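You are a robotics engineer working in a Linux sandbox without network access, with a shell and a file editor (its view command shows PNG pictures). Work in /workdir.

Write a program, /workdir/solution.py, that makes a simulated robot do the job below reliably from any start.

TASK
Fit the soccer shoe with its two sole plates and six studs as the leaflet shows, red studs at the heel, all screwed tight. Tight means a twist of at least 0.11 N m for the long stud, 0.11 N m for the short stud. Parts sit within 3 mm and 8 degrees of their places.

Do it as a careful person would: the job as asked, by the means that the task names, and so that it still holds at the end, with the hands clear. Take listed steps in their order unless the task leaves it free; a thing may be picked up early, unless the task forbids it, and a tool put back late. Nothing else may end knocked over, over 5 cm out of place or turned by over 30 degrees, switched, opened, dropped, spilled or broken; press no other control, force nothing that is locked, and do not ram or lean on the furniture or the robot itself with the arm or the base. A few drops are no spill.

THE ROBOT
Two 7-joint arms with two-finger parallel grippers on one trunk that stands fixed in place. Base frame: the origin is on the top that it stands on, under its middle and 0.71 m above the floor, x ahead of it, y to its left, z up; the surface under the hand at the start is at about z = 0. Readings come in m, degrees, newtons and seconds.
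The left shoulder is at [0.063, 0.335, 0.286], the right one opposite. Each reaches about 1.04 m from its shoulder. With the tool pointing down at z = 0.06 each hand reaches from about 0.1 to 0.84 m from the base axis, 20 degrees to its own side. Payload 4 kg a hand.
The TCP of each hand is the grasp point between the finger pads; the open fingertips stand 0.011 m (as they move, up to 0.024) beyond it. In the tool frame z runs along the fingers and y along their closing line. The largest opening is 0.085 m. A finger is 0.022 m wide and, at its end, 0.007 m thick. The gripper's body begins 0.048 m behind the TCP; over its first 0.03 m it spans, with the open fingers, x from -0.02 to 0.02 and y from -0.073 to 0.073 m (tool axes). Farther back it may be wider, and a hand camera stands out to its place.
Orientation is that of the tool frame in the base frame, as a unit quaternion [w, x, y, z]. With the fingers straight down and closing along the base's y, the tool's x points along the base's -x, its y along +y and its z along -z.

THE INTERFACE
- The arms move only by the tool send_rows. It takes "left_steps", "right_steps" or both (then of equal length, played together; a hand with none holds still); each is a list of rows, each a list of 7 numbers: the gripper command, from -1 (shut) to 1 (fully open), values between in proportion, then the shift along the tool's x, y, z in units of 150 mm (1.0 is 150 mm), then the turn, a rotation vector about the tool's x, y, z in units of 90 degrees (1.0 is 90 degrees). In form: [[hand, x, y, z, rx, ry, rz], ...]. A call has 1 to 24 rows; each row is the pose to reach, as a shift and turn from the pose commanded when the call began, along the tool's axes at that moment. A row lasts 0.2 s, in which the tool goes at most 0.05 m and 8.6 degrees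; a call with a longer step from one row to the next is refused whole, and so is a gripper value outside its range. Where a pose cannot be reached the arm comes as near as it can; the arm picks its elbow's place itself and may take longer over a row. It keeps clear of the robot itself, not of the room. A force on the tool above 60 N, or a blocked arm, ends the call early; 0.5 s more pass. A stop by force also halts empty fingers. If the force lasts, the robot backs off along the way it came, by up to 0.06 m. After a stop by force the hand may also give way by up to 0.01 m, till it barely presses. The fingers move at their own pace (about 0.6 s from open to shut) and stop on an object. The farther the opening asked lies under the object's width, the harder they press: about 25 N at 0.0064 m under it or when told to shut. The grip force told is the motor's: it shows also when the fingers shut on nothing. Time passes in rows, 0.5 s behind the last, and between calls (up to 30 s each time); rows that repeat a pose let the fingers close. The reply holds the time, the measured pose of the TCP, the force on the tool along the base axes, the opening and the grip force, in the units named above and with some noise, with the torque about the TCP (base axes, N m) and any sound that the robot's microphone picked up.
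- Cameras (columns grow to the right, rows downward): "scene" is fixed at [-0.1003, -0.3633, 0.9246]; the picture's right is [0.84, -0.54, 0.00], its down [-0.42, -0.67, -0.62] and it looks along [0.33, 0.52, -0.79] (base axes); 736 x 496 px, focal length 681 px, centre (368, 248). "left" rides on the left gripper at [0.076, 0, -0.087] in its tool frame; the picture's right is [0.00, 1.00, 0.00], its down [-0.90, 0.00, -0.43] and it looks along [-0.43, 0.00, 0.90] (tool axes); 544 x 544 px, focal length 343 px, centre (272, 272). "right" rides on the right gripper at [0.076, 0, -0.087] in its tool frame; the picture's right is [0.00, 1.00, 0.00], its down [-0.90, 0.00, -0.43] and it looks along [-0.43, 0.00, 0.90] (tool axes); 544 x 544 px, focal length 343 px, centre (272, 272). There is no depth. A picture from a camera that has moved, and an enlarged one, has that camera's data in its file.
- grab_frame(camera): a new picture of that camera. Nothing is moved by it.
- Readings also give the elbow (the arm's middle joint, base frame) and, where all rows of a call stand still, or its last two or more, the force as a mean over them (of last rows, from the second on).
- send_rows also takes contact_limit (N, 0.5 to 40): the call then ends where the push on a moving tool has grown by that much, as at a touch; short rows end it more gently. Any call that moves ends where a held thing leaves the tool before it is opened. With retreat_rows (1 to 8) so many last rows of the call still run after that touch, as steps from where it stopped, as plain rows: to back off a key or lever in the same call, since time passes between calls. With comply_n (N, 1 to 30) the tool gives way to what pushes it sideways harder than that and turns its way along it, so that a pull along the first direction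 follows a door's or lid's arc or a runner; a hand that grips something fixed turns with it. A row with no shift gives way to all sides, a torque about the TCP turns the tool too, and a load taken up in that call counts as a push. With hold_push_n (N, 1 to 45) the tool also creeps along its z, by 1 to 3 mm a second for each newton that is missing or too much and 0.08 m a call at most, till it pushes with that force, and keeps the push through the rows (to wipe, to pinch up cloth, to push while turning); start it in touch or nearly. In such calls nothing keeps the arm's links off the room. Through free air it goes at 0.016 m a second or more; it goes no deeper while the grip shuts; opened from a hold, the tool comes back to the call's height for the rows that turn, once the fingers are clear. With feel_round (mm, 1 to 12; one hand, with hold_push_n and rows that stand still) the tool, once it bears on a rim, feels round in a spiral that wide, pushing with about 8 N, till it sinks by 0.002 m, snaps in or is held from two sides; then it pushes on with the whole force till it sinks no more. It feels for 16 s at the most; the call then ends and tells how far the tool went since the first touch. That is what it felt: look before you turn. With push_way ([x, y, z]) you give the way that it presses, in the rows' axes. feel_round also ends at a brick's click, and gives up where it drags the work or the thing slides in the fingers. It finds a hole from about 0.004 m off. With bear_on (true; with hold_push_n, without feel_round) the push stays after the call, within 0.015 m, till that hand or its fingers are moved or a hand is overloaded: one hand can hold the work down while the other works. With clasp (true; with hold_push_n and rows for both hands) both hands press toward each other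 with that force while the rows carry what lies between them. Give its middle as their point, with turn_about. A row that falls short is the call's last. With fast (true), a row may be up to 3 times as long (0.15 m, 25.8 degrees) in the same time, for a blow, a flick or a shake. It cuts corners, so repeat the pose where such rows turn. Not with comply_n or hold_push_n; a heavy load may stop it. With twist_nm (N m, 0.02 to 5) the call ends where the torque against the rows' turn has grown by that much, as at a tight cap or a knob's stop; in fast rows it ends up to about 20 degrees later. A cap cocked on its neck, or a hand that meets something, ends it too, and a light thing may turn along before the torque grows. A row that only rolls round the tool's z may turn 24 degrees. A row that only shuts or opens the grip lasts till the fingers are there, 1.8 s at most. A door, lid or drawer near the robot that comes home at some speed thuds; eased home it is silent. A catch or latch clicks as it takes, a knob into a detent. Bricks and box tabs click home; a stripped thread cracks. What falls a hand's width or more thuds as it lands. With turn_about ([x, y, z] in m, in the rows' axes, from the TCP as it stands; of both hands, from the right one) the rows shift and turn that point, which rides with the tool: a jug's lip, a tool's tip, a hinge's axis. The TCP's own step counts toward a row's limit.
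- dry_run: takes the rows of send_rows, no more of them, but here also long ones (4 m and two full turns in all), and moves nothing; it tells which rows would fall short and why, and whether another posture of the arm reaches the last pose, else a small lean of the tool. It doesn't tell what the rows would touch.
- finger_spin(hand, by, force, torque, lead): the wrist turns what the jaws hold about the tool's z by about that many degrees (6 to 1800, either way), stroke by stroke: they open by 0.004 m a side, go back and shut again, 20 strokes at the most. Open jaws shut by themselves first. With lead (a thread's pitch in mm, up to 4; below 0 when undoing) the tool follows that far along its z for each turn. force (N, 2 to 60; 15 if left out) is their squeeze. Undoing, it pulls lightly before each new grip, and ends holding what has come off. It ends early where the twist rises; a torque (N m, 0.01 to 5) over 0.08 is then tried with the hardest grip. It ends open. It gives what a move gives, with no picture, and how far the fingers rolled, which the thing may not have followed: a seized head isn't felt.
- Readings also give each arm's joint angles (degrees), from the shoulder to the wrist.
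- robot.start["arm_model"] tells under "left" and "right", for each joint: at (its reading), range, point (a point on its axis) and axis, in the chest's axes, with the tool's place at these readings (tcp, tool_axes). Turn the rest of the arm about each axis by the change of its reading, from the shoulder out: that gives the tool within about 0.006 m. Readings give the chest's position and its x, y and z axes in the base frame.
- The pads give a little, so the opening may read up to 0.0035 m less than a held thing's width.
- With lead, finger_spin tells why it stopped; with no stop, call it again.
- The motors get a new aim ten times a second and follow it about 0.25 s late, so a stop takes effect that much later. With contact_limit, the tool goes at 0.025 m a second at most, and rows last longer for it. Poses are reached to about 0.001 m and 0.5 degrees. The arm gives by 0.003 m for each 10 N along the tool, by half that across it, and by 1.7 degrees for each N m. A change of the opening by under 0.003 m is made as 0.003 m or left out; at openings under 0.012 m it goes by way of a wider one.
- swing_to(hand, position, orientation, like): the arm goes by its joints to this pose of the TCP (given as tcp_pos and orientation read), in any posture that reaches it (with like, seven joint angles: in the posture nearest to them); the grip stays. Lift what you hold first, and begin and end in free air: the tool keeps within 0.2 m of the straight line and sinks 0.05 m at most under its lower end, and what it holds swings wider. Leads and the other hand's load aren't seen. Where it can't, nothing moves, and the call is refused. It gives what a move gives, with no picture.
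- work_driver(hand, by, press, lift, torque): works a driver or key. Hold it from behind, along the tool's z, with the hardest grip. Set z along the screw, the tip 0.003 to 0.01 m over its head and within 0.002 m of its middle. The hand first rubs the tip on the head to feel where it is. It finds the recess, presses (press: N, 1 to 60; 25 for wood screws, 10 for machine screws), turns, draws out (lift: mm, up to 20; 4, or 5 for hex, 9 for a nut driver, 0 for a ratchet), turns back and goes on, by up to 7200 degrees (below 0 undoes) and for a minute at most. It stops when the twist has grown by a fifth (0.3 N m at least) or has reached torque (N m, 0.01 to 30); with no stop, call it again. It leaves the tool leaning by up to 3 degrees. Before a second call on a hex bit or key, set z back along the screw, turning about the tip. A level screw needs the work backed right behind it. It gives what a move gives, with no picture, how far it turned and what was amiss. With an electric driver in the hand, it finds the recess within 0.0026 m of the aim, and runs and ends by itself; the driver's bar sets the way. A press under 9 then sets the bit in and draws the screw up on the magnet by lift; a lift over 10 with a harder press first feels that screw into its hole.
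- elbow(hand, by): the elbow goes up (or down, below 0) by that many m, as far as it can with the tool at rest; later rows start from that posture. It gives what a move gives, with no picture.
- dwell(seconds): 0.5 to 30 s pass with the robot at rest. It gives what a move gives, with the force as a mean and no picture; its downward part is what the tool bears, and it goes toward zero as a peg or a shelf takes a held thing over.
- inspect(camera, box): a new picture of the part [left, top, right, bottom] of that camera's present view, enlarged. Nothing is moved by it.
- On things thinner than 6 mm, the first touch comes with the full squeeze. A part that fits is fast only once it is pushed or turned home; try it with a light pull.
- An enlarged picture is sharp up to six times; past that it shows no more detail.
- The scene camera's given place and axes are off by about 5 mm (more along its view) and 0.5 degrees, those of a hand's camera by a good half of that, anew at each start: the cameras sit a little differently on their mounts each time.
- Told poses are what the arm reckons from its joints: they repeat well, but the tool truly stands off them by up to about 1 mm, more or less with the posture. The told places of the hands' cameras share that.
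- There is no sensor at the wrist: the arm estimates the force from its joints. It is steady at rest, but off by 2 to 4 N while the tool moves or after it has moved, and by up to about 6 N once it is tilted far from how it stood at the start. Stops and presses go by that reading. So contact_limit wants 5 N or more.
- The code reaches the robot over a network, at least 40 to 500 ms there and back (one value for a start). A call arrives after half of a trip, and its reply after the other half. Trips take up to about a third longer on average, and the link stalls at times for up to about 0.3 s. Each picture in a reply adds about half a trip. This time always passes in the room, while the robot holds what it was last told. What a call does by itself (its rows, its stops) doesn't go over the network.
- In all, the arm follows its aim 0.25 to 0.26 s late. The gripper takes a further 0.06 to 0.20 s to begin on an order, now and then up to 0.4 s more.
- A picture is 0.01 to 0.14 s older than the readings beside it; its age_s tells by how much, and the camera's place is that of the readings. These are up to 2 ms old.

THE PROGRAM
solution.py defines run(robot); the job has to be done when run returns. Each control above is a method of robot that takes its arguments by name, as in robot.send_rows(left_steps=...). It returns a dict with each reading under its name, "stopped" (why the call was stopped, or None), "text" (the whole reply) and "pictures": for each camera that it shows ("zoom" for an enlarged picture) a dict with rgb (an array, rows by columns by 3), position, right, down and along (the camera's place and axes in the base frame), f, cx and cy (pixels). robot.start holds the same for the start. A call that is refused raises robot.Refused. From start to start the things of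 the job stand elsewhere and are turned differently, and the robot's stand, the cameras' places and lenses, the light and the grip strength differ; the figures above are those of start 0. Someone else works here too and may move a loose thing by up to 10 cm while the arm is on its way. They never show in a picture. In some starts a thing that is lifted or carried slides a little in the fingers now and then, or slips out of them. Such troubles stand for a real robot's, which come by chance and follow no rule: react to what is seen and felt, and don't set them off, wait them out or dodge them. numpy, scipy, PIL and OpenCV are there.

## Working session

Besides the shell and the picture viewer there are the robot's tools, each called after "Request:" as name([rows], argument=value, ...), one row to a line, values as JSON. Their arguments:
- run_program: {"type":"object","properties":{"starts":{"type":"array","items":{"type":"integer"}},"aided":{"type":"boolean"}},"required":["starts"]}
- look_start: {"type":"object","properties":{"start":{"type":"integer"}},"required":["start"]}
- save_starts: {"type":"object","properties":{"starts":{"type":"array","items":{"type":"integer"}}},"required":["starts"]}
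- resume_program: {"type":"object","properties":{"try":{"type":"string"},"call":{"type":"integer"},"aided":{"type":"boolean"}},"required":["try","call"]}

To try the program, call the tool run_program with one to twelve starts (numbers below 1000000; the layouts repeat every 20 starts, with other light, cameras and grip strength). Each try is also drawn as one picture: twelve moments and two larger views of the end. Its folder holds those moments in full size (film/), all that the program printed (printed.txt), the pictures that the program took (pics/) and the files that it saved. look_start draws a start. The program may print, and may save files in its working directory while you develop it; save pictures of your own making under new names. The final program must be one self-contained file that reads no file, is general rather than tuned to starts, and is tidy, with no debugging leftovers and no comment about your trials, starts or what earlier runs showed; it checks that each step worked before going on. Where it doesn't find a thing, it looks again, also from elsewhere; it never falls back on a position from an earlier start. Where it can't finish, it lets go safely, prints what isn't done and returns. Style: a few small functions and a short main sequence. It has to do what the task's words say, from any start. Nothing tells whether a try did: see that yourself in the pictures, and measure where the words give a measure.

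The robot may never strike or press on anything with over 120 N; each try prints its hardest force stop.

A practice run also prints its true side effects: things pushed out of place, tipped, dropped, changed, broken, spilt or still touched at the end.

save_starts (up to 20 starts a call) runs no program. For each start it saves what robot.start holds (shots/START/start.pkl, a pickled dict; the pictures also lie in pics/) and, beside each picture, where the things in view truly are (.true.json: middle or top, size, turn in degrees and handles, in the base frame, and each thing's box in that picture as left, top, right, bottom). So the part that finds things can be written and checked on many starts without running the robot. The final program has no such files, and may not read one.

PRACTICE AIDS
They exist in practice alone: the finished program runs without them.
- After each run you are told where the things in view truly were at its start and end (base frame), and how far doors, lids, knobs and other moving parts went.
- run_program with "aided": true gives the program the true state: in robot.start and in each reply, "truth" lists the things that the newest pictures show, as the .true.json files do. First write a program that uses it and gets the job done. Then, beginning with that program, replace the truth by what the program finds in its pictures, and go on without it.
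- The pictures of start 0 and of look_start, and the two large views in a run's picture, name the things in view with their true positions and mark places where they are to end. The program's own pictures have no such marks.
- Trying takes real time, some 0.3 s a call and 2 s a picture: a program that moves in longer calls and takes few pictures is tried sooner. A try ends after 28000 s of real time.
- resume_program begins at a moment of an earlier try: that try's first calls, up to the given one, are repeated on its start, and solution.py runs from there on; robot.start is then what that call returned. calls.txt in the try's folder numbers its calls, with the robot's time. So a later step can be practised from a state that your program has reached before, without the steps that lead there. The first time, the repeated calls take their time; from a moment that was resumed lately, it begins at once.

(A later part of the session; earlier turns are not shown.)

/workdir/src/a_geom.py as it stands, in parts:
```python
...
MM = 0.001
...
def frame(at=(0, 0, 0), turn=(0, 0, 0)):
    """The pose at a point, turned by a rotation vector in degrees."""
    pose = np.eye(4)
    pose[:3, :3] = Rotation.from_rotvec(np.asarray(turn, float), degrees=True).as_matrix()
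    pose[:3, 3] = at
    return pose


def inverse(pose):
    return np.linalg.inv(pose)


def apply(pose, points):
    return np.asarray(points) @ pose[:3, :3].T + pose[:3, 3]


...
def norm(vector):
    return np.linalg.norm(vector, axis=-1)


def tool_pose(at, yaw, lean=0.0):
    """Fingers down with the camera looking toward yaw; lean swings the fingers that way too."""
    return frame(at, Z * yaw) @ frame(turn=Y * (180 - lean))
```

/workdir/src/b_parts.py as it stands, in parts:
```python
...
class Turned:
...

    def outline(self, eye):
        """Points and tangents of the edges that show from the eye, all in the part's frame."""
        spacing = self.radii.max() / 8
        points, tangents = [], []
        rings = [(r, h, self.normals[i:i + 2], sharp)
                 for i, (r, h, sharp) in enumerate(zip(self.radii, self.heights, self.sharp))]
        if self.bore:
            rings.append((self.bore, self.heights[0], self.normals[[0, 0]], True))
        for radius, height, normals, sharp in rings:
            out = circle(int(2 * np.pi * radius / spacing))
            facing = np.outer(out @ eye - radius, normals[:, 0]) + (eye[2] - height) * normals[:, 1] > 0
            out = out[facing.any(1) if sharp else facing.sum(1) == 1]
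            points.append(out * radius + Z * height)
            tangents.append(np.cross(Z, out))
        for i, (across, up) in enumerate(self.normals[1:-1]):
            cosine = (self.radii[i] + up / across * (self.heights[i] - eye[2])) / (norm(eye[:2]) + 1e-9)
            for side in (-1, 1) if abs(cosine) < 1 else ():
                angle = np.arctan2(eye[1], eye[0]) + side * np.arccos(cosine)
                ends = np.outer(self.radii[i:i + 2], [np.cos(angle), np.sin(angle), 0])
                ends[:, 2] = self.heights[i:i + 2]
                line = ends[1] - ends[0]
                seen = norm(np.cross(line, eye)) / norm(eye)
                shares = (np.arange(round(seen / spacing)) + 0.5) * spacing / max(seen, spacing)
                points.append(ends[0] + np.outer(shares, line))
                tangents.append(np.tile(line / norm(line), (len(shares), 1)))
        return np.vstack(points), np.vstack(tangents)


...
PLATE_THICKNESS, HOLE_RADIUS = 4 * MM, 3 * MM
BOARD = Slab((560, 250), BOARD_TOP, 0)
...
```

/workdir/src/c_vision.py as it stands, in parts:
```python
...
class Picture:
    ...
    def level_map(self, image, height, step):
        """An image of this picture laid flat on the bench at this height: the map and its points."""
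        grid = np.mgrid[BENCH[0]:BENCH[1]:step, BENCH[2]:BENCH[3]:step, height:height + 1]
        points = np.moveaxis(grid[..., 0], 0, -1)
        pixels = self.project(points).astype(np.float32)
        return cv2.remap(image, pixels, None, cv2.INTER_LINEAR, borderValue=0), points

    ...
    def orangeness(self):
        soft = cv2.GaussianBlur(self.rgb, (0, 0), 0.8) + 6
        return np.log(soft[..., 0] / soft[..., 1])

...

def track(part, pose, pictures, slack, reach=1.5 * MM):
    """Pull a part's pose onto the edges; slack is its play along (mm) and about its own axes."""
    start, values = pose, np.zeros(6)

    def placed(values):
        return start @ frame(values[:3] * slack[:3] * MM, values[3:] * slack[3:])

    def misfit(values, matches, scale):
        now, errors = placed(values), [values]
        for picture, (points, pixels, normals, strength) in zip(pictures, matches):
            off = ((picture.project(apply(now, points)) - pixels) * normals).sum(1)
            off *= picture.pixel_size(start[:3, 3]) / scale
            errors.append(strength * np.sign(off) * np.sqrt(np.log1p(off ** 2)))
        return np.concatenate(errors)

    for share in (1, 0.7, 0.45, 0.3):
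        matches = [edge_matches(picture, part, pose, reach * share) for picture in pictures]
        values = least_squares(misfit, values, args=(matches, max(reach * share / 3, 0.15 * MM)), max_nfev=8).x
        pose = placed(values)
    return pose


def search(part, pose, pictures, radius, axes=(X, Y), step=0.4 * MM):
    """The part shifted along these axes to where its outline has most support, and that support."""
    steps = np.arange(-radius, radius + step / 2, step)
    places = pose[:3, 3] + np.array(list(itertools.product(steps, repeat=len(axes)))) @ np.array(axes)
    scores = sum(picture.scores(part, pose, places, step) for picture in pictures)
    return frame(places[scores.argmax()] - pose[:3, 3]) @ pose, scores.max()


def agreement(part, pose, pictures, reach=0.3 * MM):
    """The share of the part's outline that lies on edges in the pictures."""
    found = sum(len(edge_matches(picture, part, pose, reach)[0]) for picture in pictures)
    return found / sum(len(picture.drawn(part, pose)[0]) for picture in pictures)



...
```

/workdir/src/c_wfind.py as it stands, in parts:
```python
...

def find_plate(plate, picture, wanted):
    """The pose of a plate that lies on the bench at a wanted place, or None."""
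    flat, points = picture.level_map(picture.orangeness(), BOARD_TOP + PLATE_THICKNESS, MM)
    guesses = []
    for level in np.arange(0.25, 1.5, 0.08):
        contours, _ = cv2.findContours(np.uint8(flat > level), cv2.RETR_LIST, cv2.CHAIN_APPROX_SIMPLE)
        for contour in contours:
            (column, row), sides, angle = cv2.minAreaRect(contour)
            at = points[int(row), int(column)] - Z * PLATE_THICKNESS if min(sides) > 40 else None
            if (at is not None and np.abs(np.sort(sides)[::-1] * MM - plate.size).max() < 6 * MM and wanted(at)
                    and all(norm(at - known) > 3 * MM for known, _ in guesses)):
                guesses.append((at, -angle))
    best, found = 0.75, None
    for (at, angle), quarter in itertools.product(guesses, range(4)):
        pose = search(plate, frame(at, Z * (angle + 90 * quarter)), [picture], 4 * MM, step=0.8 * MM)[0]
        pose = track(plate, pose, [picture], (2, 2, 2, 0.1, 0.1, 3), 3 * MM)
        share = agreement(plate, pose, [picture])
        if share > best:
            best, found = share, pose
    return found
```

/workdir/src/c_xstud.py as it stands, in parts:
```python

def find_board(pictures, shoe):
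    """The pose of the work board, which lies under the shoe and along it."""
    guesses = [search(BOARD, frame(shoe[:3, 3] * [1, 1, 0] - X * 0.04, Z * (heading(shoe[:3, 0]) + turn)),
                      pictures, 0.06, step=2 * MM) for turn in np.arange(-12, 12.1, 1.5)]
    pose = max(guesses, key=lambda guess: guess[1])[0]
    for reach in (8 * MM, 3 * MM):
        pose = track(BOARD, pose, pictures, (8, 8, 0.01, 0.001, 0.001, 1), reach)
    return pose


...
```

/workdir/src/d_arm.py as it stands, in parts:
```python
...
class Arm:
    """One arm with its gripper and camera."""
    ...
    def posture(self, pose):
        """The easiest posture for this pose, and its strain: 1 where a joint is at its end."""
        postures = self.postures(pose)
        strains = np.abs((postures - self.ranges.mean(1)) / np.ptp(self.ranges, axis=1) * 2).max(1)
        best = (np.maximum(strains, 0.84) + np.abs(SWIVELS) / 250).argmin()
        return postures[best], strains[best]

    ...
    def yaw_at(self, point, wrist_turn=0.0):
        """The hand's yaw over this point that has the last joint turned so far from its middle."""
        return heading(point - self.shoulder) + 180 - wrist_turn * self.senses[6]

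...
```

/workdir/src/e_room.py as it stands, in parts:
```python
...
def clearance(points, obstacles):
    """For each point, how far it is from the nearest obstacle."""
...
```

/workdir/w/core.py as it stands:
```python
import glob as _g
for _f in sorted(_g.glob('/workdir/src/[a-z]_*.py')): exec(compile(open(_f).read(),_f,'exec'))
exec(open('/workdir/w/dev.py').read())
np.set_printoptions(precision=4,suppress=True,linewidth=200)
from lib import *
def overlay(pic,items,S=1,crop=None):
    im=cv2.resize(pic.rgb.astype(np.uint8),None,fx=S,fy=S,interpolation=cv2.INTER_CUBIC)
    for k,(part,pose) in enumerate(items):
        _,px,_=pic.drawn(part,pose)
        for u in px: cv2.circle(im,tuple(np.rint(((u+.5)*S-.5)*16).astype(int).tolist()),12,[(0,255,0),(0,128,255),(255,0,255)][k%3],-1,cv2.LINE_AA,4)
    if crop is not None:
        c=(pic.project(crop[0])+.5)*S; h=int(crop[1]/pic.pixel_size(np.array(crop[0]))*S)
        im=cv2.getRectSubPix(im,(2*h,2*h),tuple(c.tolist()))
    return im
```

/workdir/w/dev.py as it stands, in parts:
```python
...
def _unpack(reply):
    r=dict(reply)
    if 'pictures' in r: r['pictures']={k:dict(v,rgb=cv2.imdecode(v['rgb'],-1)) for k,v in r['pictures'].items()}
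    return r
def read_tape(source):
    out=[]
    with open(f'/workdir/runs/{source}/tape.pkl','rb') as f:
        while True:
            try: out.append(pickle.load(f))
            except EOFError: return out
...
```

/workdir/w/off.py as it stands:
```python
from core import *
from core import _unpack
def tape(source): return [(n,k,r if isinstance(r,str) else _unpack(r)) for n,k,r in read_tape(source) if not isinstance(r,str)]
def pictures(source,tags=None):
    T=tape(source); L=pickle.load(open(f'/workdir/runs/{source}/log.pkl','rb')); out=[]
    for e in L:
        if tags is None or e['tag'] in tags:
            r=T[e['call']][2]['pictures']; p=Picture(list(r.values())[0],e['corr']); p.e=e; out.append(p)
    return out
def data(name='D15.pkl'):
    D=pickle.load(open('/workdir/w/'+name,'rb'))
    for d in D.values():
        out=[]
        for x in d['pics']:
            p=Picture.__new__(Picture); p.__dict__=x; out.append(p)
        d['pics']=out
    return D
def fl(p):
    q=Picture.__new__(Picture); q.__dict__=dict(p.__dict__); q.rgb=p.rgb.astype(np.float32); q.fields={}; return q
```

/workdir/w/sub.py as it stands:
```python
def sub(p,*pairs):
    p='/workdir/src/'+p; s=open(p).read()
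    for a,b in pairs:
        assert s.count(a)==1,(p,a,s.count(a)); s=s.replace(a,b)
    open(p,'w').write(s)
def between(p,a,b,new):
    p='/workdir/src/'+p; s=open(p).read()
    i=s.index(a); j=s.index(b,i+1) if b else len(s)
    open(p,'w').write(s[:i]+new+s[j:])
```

View /workdir/runs/019_start8/film.png

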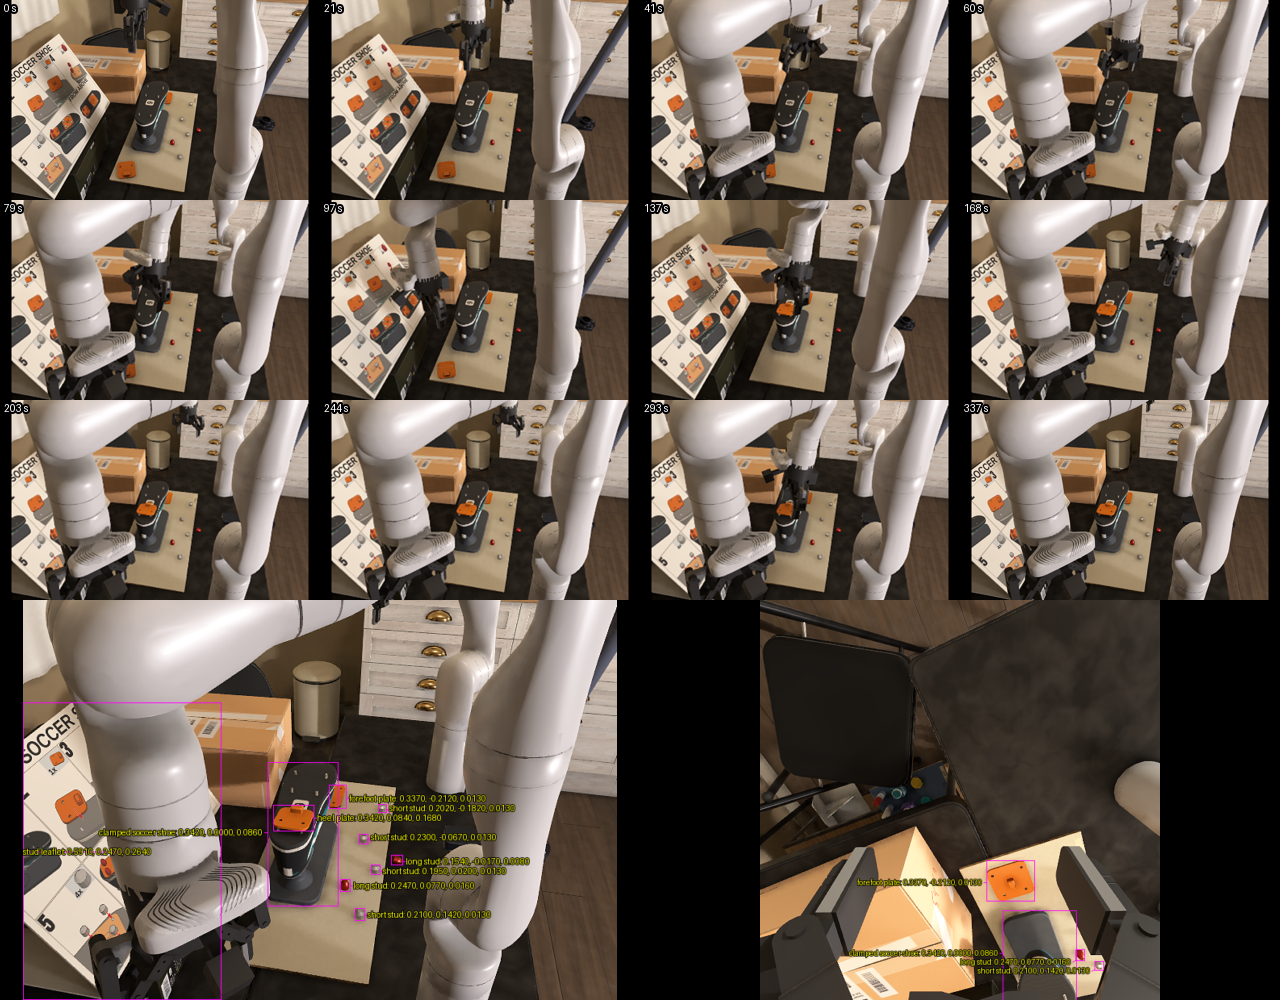

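```bash
cd /workdir/w && cat > t21.py <<'E'
from off import *
import glob
class R: pass
rows=[]
for d in sorted(glob.glob('/workdir/runs/019_*')):
    src=d.split('/')[-1]; T=read_tape(src); r=R(); r.start=_unpack(T[0][2]) if False else __import__('core')._unpack(T[0][2])
    arms={s:Arm(r,s) for s in ('left','right')}
    last={}; tcp=None
    for i,(n,k,rep) in enumerate(T):
        if n=='swing_to':
            a=arms[k['hand']]; p=frame(k['position']); p[:3,:3]=Rotation.from_quat(np.roll(k['orientation'],-1)).as_matrix()
            w=apply(p,-Z*a.links[2]); gap=clearance(np.array([-0.03,0,0]),[[*a.shoulder[:2],*w[:2],0,1]])
            rows.append((isinstance(rep,str),round(float(gap),3),src[9:],k['hand'],p[:3,3].round(2),w.round(2),round(a.posture(p)[1],2),np.round(k['like'])))
        if not isinstance(rep,str):
            if 'left_tcp_pos' in rep: tcp=(rep['left_tcp_pos'],rep['right_tcp_pos'],rep['left_gripper_width'],rep['right_gripper_width'])
            cur={}
            for t in rep.get('truth') or []:
                if 'plate' in t['name'] or 'shoe' in t['name'] and 'box' not in t['name']:
                    c=np.array(t['centre'])
                    if t['name'] in last and norm(c-last[t['name']])>0.008 and abs(c[2]-last[t['name']][2])<0.002: print(src,i,t['name'],last[t['name']],c)
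                    last[t['name']]=c
for r in rows:
    if r[0]: print(*r)
print('accepted, least gaps:')
for r in sorted([r for r in rows if not r[0]],key=lambda r:r[1])[:12:2]: print(*r)
a,b=arms.values()
print('both-arm strain; rows x, cols y')
for x in (0.16,0.2,0.24,0.3,0.36):
    print(x,[' '.join(f'{max(arm.posture(f(tool_pose((x,y,0.03),arm.yaw_at(np.array((x,y,0.03))))))[1] for f in (aloft,lambda p:p)):.2f}' for arm in (a,b)) for y in (0,0.1,0.15,0.2,0.25,0.3,0.35)])
E
python t21.py
```

```text
019_start0 59 heel plate [0.355 0.33  0.228] [0.341 0.198 0.228]
019_start0 92 forefoot plate [ 0.305 -0.127  0.228] [0.342 0.066 0.227]
019_start1 59 heel plate [0.383 0.327 0.227] [0.343 0.198 0.226]
019_start1 85 forefoot plate [ 0.337 -0.112  0.013] [ 0.314 -0.097  0.013]
019_start1 86 forefoot plate [ 0.314 -0.097  0.013] [ 0.286 -0.079  0.013]
019_start1 87 forefoot plate [ 0.286 -0.079  0.013] [ 0.275 -0.071  0.013]
019_start1 109 forefoot plate [ 0.273 -0.072  0.223] [0.342 0.066 0.223]
019_start10 59 heel plate [0.34  0.316 0.226] [0.345 0.198 0.226]
019_start10 92 forefoot plate [ 0.338 -0.112  0.226] [0.344 0.066 0.227]
019_start11 61 heel plate [0.343 0.238 0.225] [ 0.357 -0.074  0.225]
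019_start11 98 forefoot plate [ 0.321 -0.189  0.228] [0.357 0.057 0.227]
019_start12 60 heel plate [0.273 0.315 0.225] [0.291 0.198 0.225]
019_start12 94 forefoot plate [ 0.287 -0.112  0.226] [0.293 0.066 0.227]
019_start15 58 heel plate [0.295 0.237 0.227] [0.293 0.097 0.227]
019_start17 59 heel plate [0.361 0.243 0.227] [0.341 0.098 0.226]
019_start17 92 forefoot plate [ 0.337 -0.213  0.226] [ 0.342 -0.034  0.226]
019_start19 59 heel plate [0.336 0.265 0.225] [0.342 0.147 0.225]
019_start19 92 forefoot plate [ 0.336 -0.186  0.227] [0.341 0.015 0.227]
019_start2 58 heel plate [0.337 0.215 0.225] [0.341 0.098 0.225]
019_start2 98 forefoot plate [ 0.311 -0.224  0.227] [ 0.343 -0.034  0.226]
019_start5 58 heel plate [0.356 0.235 0.228] [0.342 0.098 0.227]
019_start5 92 forefoot plate [ 0.337 -0.212  0.227] [ 0.342 -0.034  0.227]
019_start7 62 heel plate [0.337 0.314 0.225] [0.329 0.197 0.225]
019_start7 95 forefoot plate [ 0.337 -0.113  0.222] [0.321 0.065 0.222]
019_start8 59 heel plate [0.383 0.231 0.227] [0.342 0.098 0.226]
True 0.024 0 right [0.06 0.13 0.25] [-0.1   0.13  0.52] 0.68 [ 110.   30.   -0.   85.   30.   78. -119.]
True 0.024 0 right [0.06 0.13 0.25] [-0.1   0.13  0.52] 0.68 [ 110.   30.   -0.   85.   30.   78. -119.]
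True 0.038 10 right [0.05 0.13 0.25] [-0.11  0.09  0.52] 0.64 [ 112.   26.   -0.   93.   33.   69. -111.]
True 0.038 10 right [0.05 0.13 0.25] [-0.11  0.09  0.52] 0.64 [ 112.   26.   -0.   93.   33.   69. -111.]
True 0.205 10 right [0.22 0.33 0.25] [0.22 0.07 0.43] 0.44 [ 70.  30.  -0. 105.  65. -19. -51.]
True 0.205 10 right [0.22 0.33 0.25] [0.22 0.07 0.43] 0.44 [ 70.  30.  -0. 105.  65. -19. -51.]
True 0.15 10 right [0.27 0.33 0.25] [0.14 0.11 0.43] 0.46 [ 80.  32.  -0. 102. -68. -18.  55.]
True 0.15 10 right [0.27 0.33 0.25] [0.14 0.11 0.43] 0.46 [ 80.  32.  -0. 102. -68. -18.  55.]
True 0.125 10 right [0.24 0.29 0.25] [0.1  0.05 0.4 ] 0.59 [ 85.  29.  -0. 116. -43. -32.  26.]
True 0.185 12 right [0.22 0.34 0.25] [0.25 0.29 0.55] 0.74 [73. 54. -0. 32. -7. 87. 47.]
True 0.033 2 left [ 0.03 -0.16  0.25] [-0.13 -0.16  0.52] 0.69 [ 111.   34.   -0.   79.   29.   81. -119.]
True 0.033 2 left [ 0.03 -0.16  0.25] [-0.13 -0.16  0.52] 0.69 [ 111.   34.   -0.   79.   29.   81. -119.]
True 0.135 2 left [ 0.23 -0.23  0.25] [ 0.11 -0.01  0.43] 0.66 [ 83.  22.  -0. 121. -52. -24.  36.]
accepted, least gaps:
False 0.0 11 right [0.06 0.11 0.25] [-0.08  0.19  0.52] 0.79 [ 105.   36.   -0.   74.   21.   93. -138.]
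False 0.002 2 left [ 0.09 -0.17  0.25] [-0.06 -0.13  0.52] 0.6 [ 105.   28.   -0.   89.   34.   67. -105.]
False 0.009 17 right [0.08 0.08 0.25] [-0.06  0.16  0.52] 0.79 [ 104.   32.   -0.   82.   22.   89. -139.]
False 0.014 10 right [0.11 0.13 0.25] [-0.05  0.13  0.52] 0.66 [ 103.   28.   -0.   88.   31.   74. -115.]
False 0.034 11 left [ 0.08 -0.09  0.25] [-0.03 -0.2   0.52] 0.84 [  99.   37.   -0.   74.   18.   96. -147.]
False 0.048 2 left [ 0.2  -0.16  0.25] [-0.   -0.16  0.49] 0.62 [97. 32. -0. 87. 42. 72. 65.]
both-arm strain; rows x, cols y
0.16 ['0.72 0.72', '0.96 0.58', '1.07 0.61', '1.18 0.65', '1.29 0.71', '1.38 0.79', '1.41 1.03']
0.2 ['0.68 0.68', '0.91 0.59', '1.02 0.62', '1.11 0.66', '1.19 0.72', '1.25 0.80', '1.26 1.03']
0.24 ['0.64 0.63', '0.86 0.60', '0.95 0.63', '1.04 0.68', '1.10 0.73', '1.14 0.83', '1.15 1.03']
0.3 ['0.56 0.56', '0.76 0.62', '0.84 0.65', '0.91 0.70', '0.96 0.77', '0.99 0.91', '1.00 1.03']
0.36 ['0.58 0.58', '0.64 0.64', '0.71 0.68', '0.77 0.74', '0.82 0.82', '0.84 1.03', '0.85 1.03']
```

```bash
cd /workdir && grep -h "lower_plate" runs/019_start*/printed.txt | cut -c1-110 | grep -vc stopped; grep -h "lower_plate" runs/019_start*/printed.txt | cut -c1-110 | grep -c stopped; cat w/sub.py; cp -r src w/src_019
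cat > /tmp/e1.py <<'E'
import sys; sys.path.insert(0,'/workdir/w')
from sub import *
S='/workdir/src/'
E
cat w/t18.py | head -40
```

```text
7
19
def sub(p,*pairs):
    p='/workdir/src/'+p; s=open(p).read()
    for a,b in pairs:
        assert s.count(a)==1,(p,a,s.count(a)); s=s.replace(a,b)
    open(p,'w').write(s)
def between(p,a,b,new):
    p='/workdir/src/'+p; s=open(p).read()
    i=s.index(a); j=s.index(b,i+1) if b else len(s)
    open(p,'w').write(s[:i]+new+s[j:])
from off import *
import sys
parts={p.name:p for p in (RED_STUD,GREY_STUD,HEEL_PLATE,FOREFOOT_PLATE)}
for src in sys.argv[1:]:
  for p in pictures(src,('check_load','stud_on_post')):
    e=p.e
    if e['tag']=='check_load':
        part=parts[e['load'][0]]; tool=e['pose']; exp=tool@e['load'][1]
        seen=track(part,exp,[p],(1,1,.01,.01,.01,1)); slid=slid_pose(part,exp,tool,p)
        print(e['call'],part.name,(e['load'][1][:3,3]*1000).round(1),((inverse(tool)@seen)[:3,3]*1000).round(1),((inverse(tool)@slid)[:3,3]*1000).round(1),turn_of(inverse(exp)@slid).round(1),'%.0f %.0f'%(evidence(part,seen,[p]),evidence(part,slid,[p])))
    elif e['call']<432:
        part=parts[e['fit'][0]]; seat=frame([*e['fit'][1][:2,3],0.165])
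        seen=search(part,raised(seat,2*MM),[p],10*MM)[0]
        for reach in (MM,.6*MM): seen=track(part,seen,[p],(2,2,2,1,1,.01),reach)
        print('      on post',e['call'],(seen[:3,3]*1000).round(1),round(agreement(part,seen,[p]),2))
```

```bash
cd /workdir && cat > /tmp/e1.py <<'E'
import sys; sys.path.insert(0,'/workdir/w')
from sub import *

# ---- vision
sub('c_vision.py',
('''def track(part, pose, pictures, slack, reach=1.5 * MM):
    """Pull a part's pose onto the edges; slack is its play along (mm) and about its own axes."""
    start, values = pose, np.zeros(6)

    def placed(values):
        return start @ frame(values[:3] * slack[:3] * MM, values[3:] * slack[3:])
''','''def track(part, pose, pictures, slack, reach=1.5 * MM, pivot=None):
    """Pull a part's pose onto the edges; slack is its play along (mm) and about its own or the pivot's axes."""
    start, values = pose, np.zeros(6)
    pivot = pose if pivot is None else pivot

    def placed(values):
        return pivot @ frame(values[:3] * slack[:3] * MM, values[3:] * slack[3:]) @ inverse(pivot) @ start
'''),
('''for picture in pictures)



def evidence''','''for picture in pictures)


def evidence'''))

sub('b_parts.py',
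('''    def outline(self, eye):
        """Where the slab's colour ends''','''    def covers(self, pose, points):
        """Which of these points lie over or just beside the slab."""
        return (np.abs(apply(inverse(pose), points)[..., :2]) < self.size / 2 + 2.5 * MM).all(-1)

    def outline(self, eye):
        """Where the slab's colour ends'''))

between('c_wfind.py','def find_plate','def find_board','''def find_plate(plate, picture, height, wanted):
    """The pose of a plate that lies at about this height at a wanted place, or None."""
    flat, points = picture.level_map(picture.orangeness(), height + PLATE_THICKNESS, MM)
    guesses = []
    for level in np.arange(0.25, 1.5, 0.08):
        contours, _ = cv2.findContours(np.uint8(flat > level), cv2.RETR_LIST, cv2.CHAIN_APPROX_SIMPLE)
        for contour in contours:
            (column, row), sides, angle = cv2.minAreaRect(contour)
            at = points[int(row), int(column)] - Z * PLATE_THICKNESS if min(sides) > 40 else None
            if (at is not None and np.abs(np.sort(sides)[::-1] * MM - plate.size).max() < 7 * MM and wanted(at)
                    and all(norm(at - known) > 3 * MM for known, _ in guesses)):
                guesses.append((at, -angle))
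    fits = []
    for (at, angle), quarter, tilt in itertools.product(guesses, range(4), (0.1, 8)):
        pose = search(plate, frame(at, Z * (angle + 90 * quarter)), [picture], 4 * MM, step=0.8 * MM)[0]
        pose = track(plate, pose, [picture], (2, 2, 3, tilt, tilt, 3), 3 * MM)
        fits.append((agreement(plate, pose, [picture]) - tilt / 100, pose))
    share, pose = max(fits, key=lambda fit: fit[0], default=(0, None))
    return pose if share > 0.72 else None


''')
between('c_wfind.py','def find_board','    pose = max(guesses','''def find_board(pictures, guess):
    """The pose of the work board, from a rough guess."""
    guesses = [search(BOARD, guess @ frame(turn=Z * turn), pictures, 0.06, step=2 * MM)
               for turn in np.arange(-12, 12.1, 1.5)]
''') if 'def find_board' in open('/workdir/src/c_wfind.py').read() else None
E
grep -n "def find_board" src/*.py; head -c 300 src/c_xstud.py | cat -A | head -5; tail -c 200 src/c_wfind.py
```

```text
src/c_xstud.py:2:def find_board(pictures, shoe):
$
def find_board(pictures, shoe):$
    """The pose of the work board, which lies under the shoe and along it."""$
    guesses = [search(BOARD, frame(shoe[:3, 3] * [1, 1, 0] - X * 0.04, Z * (heading(shoe[:3, 0]) + turn)),$
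                      pictures, 0.06, step=2 * MM) for turn in np.arange(-12, 12.1pose = track(plate, pose, [picture], (2, 2, 2, 0.1, 0.1, 3), 3 * MM)
        share = agreement(plate, pose, [picture])
        if share > best:
            best, found = share, pose
    return found
```

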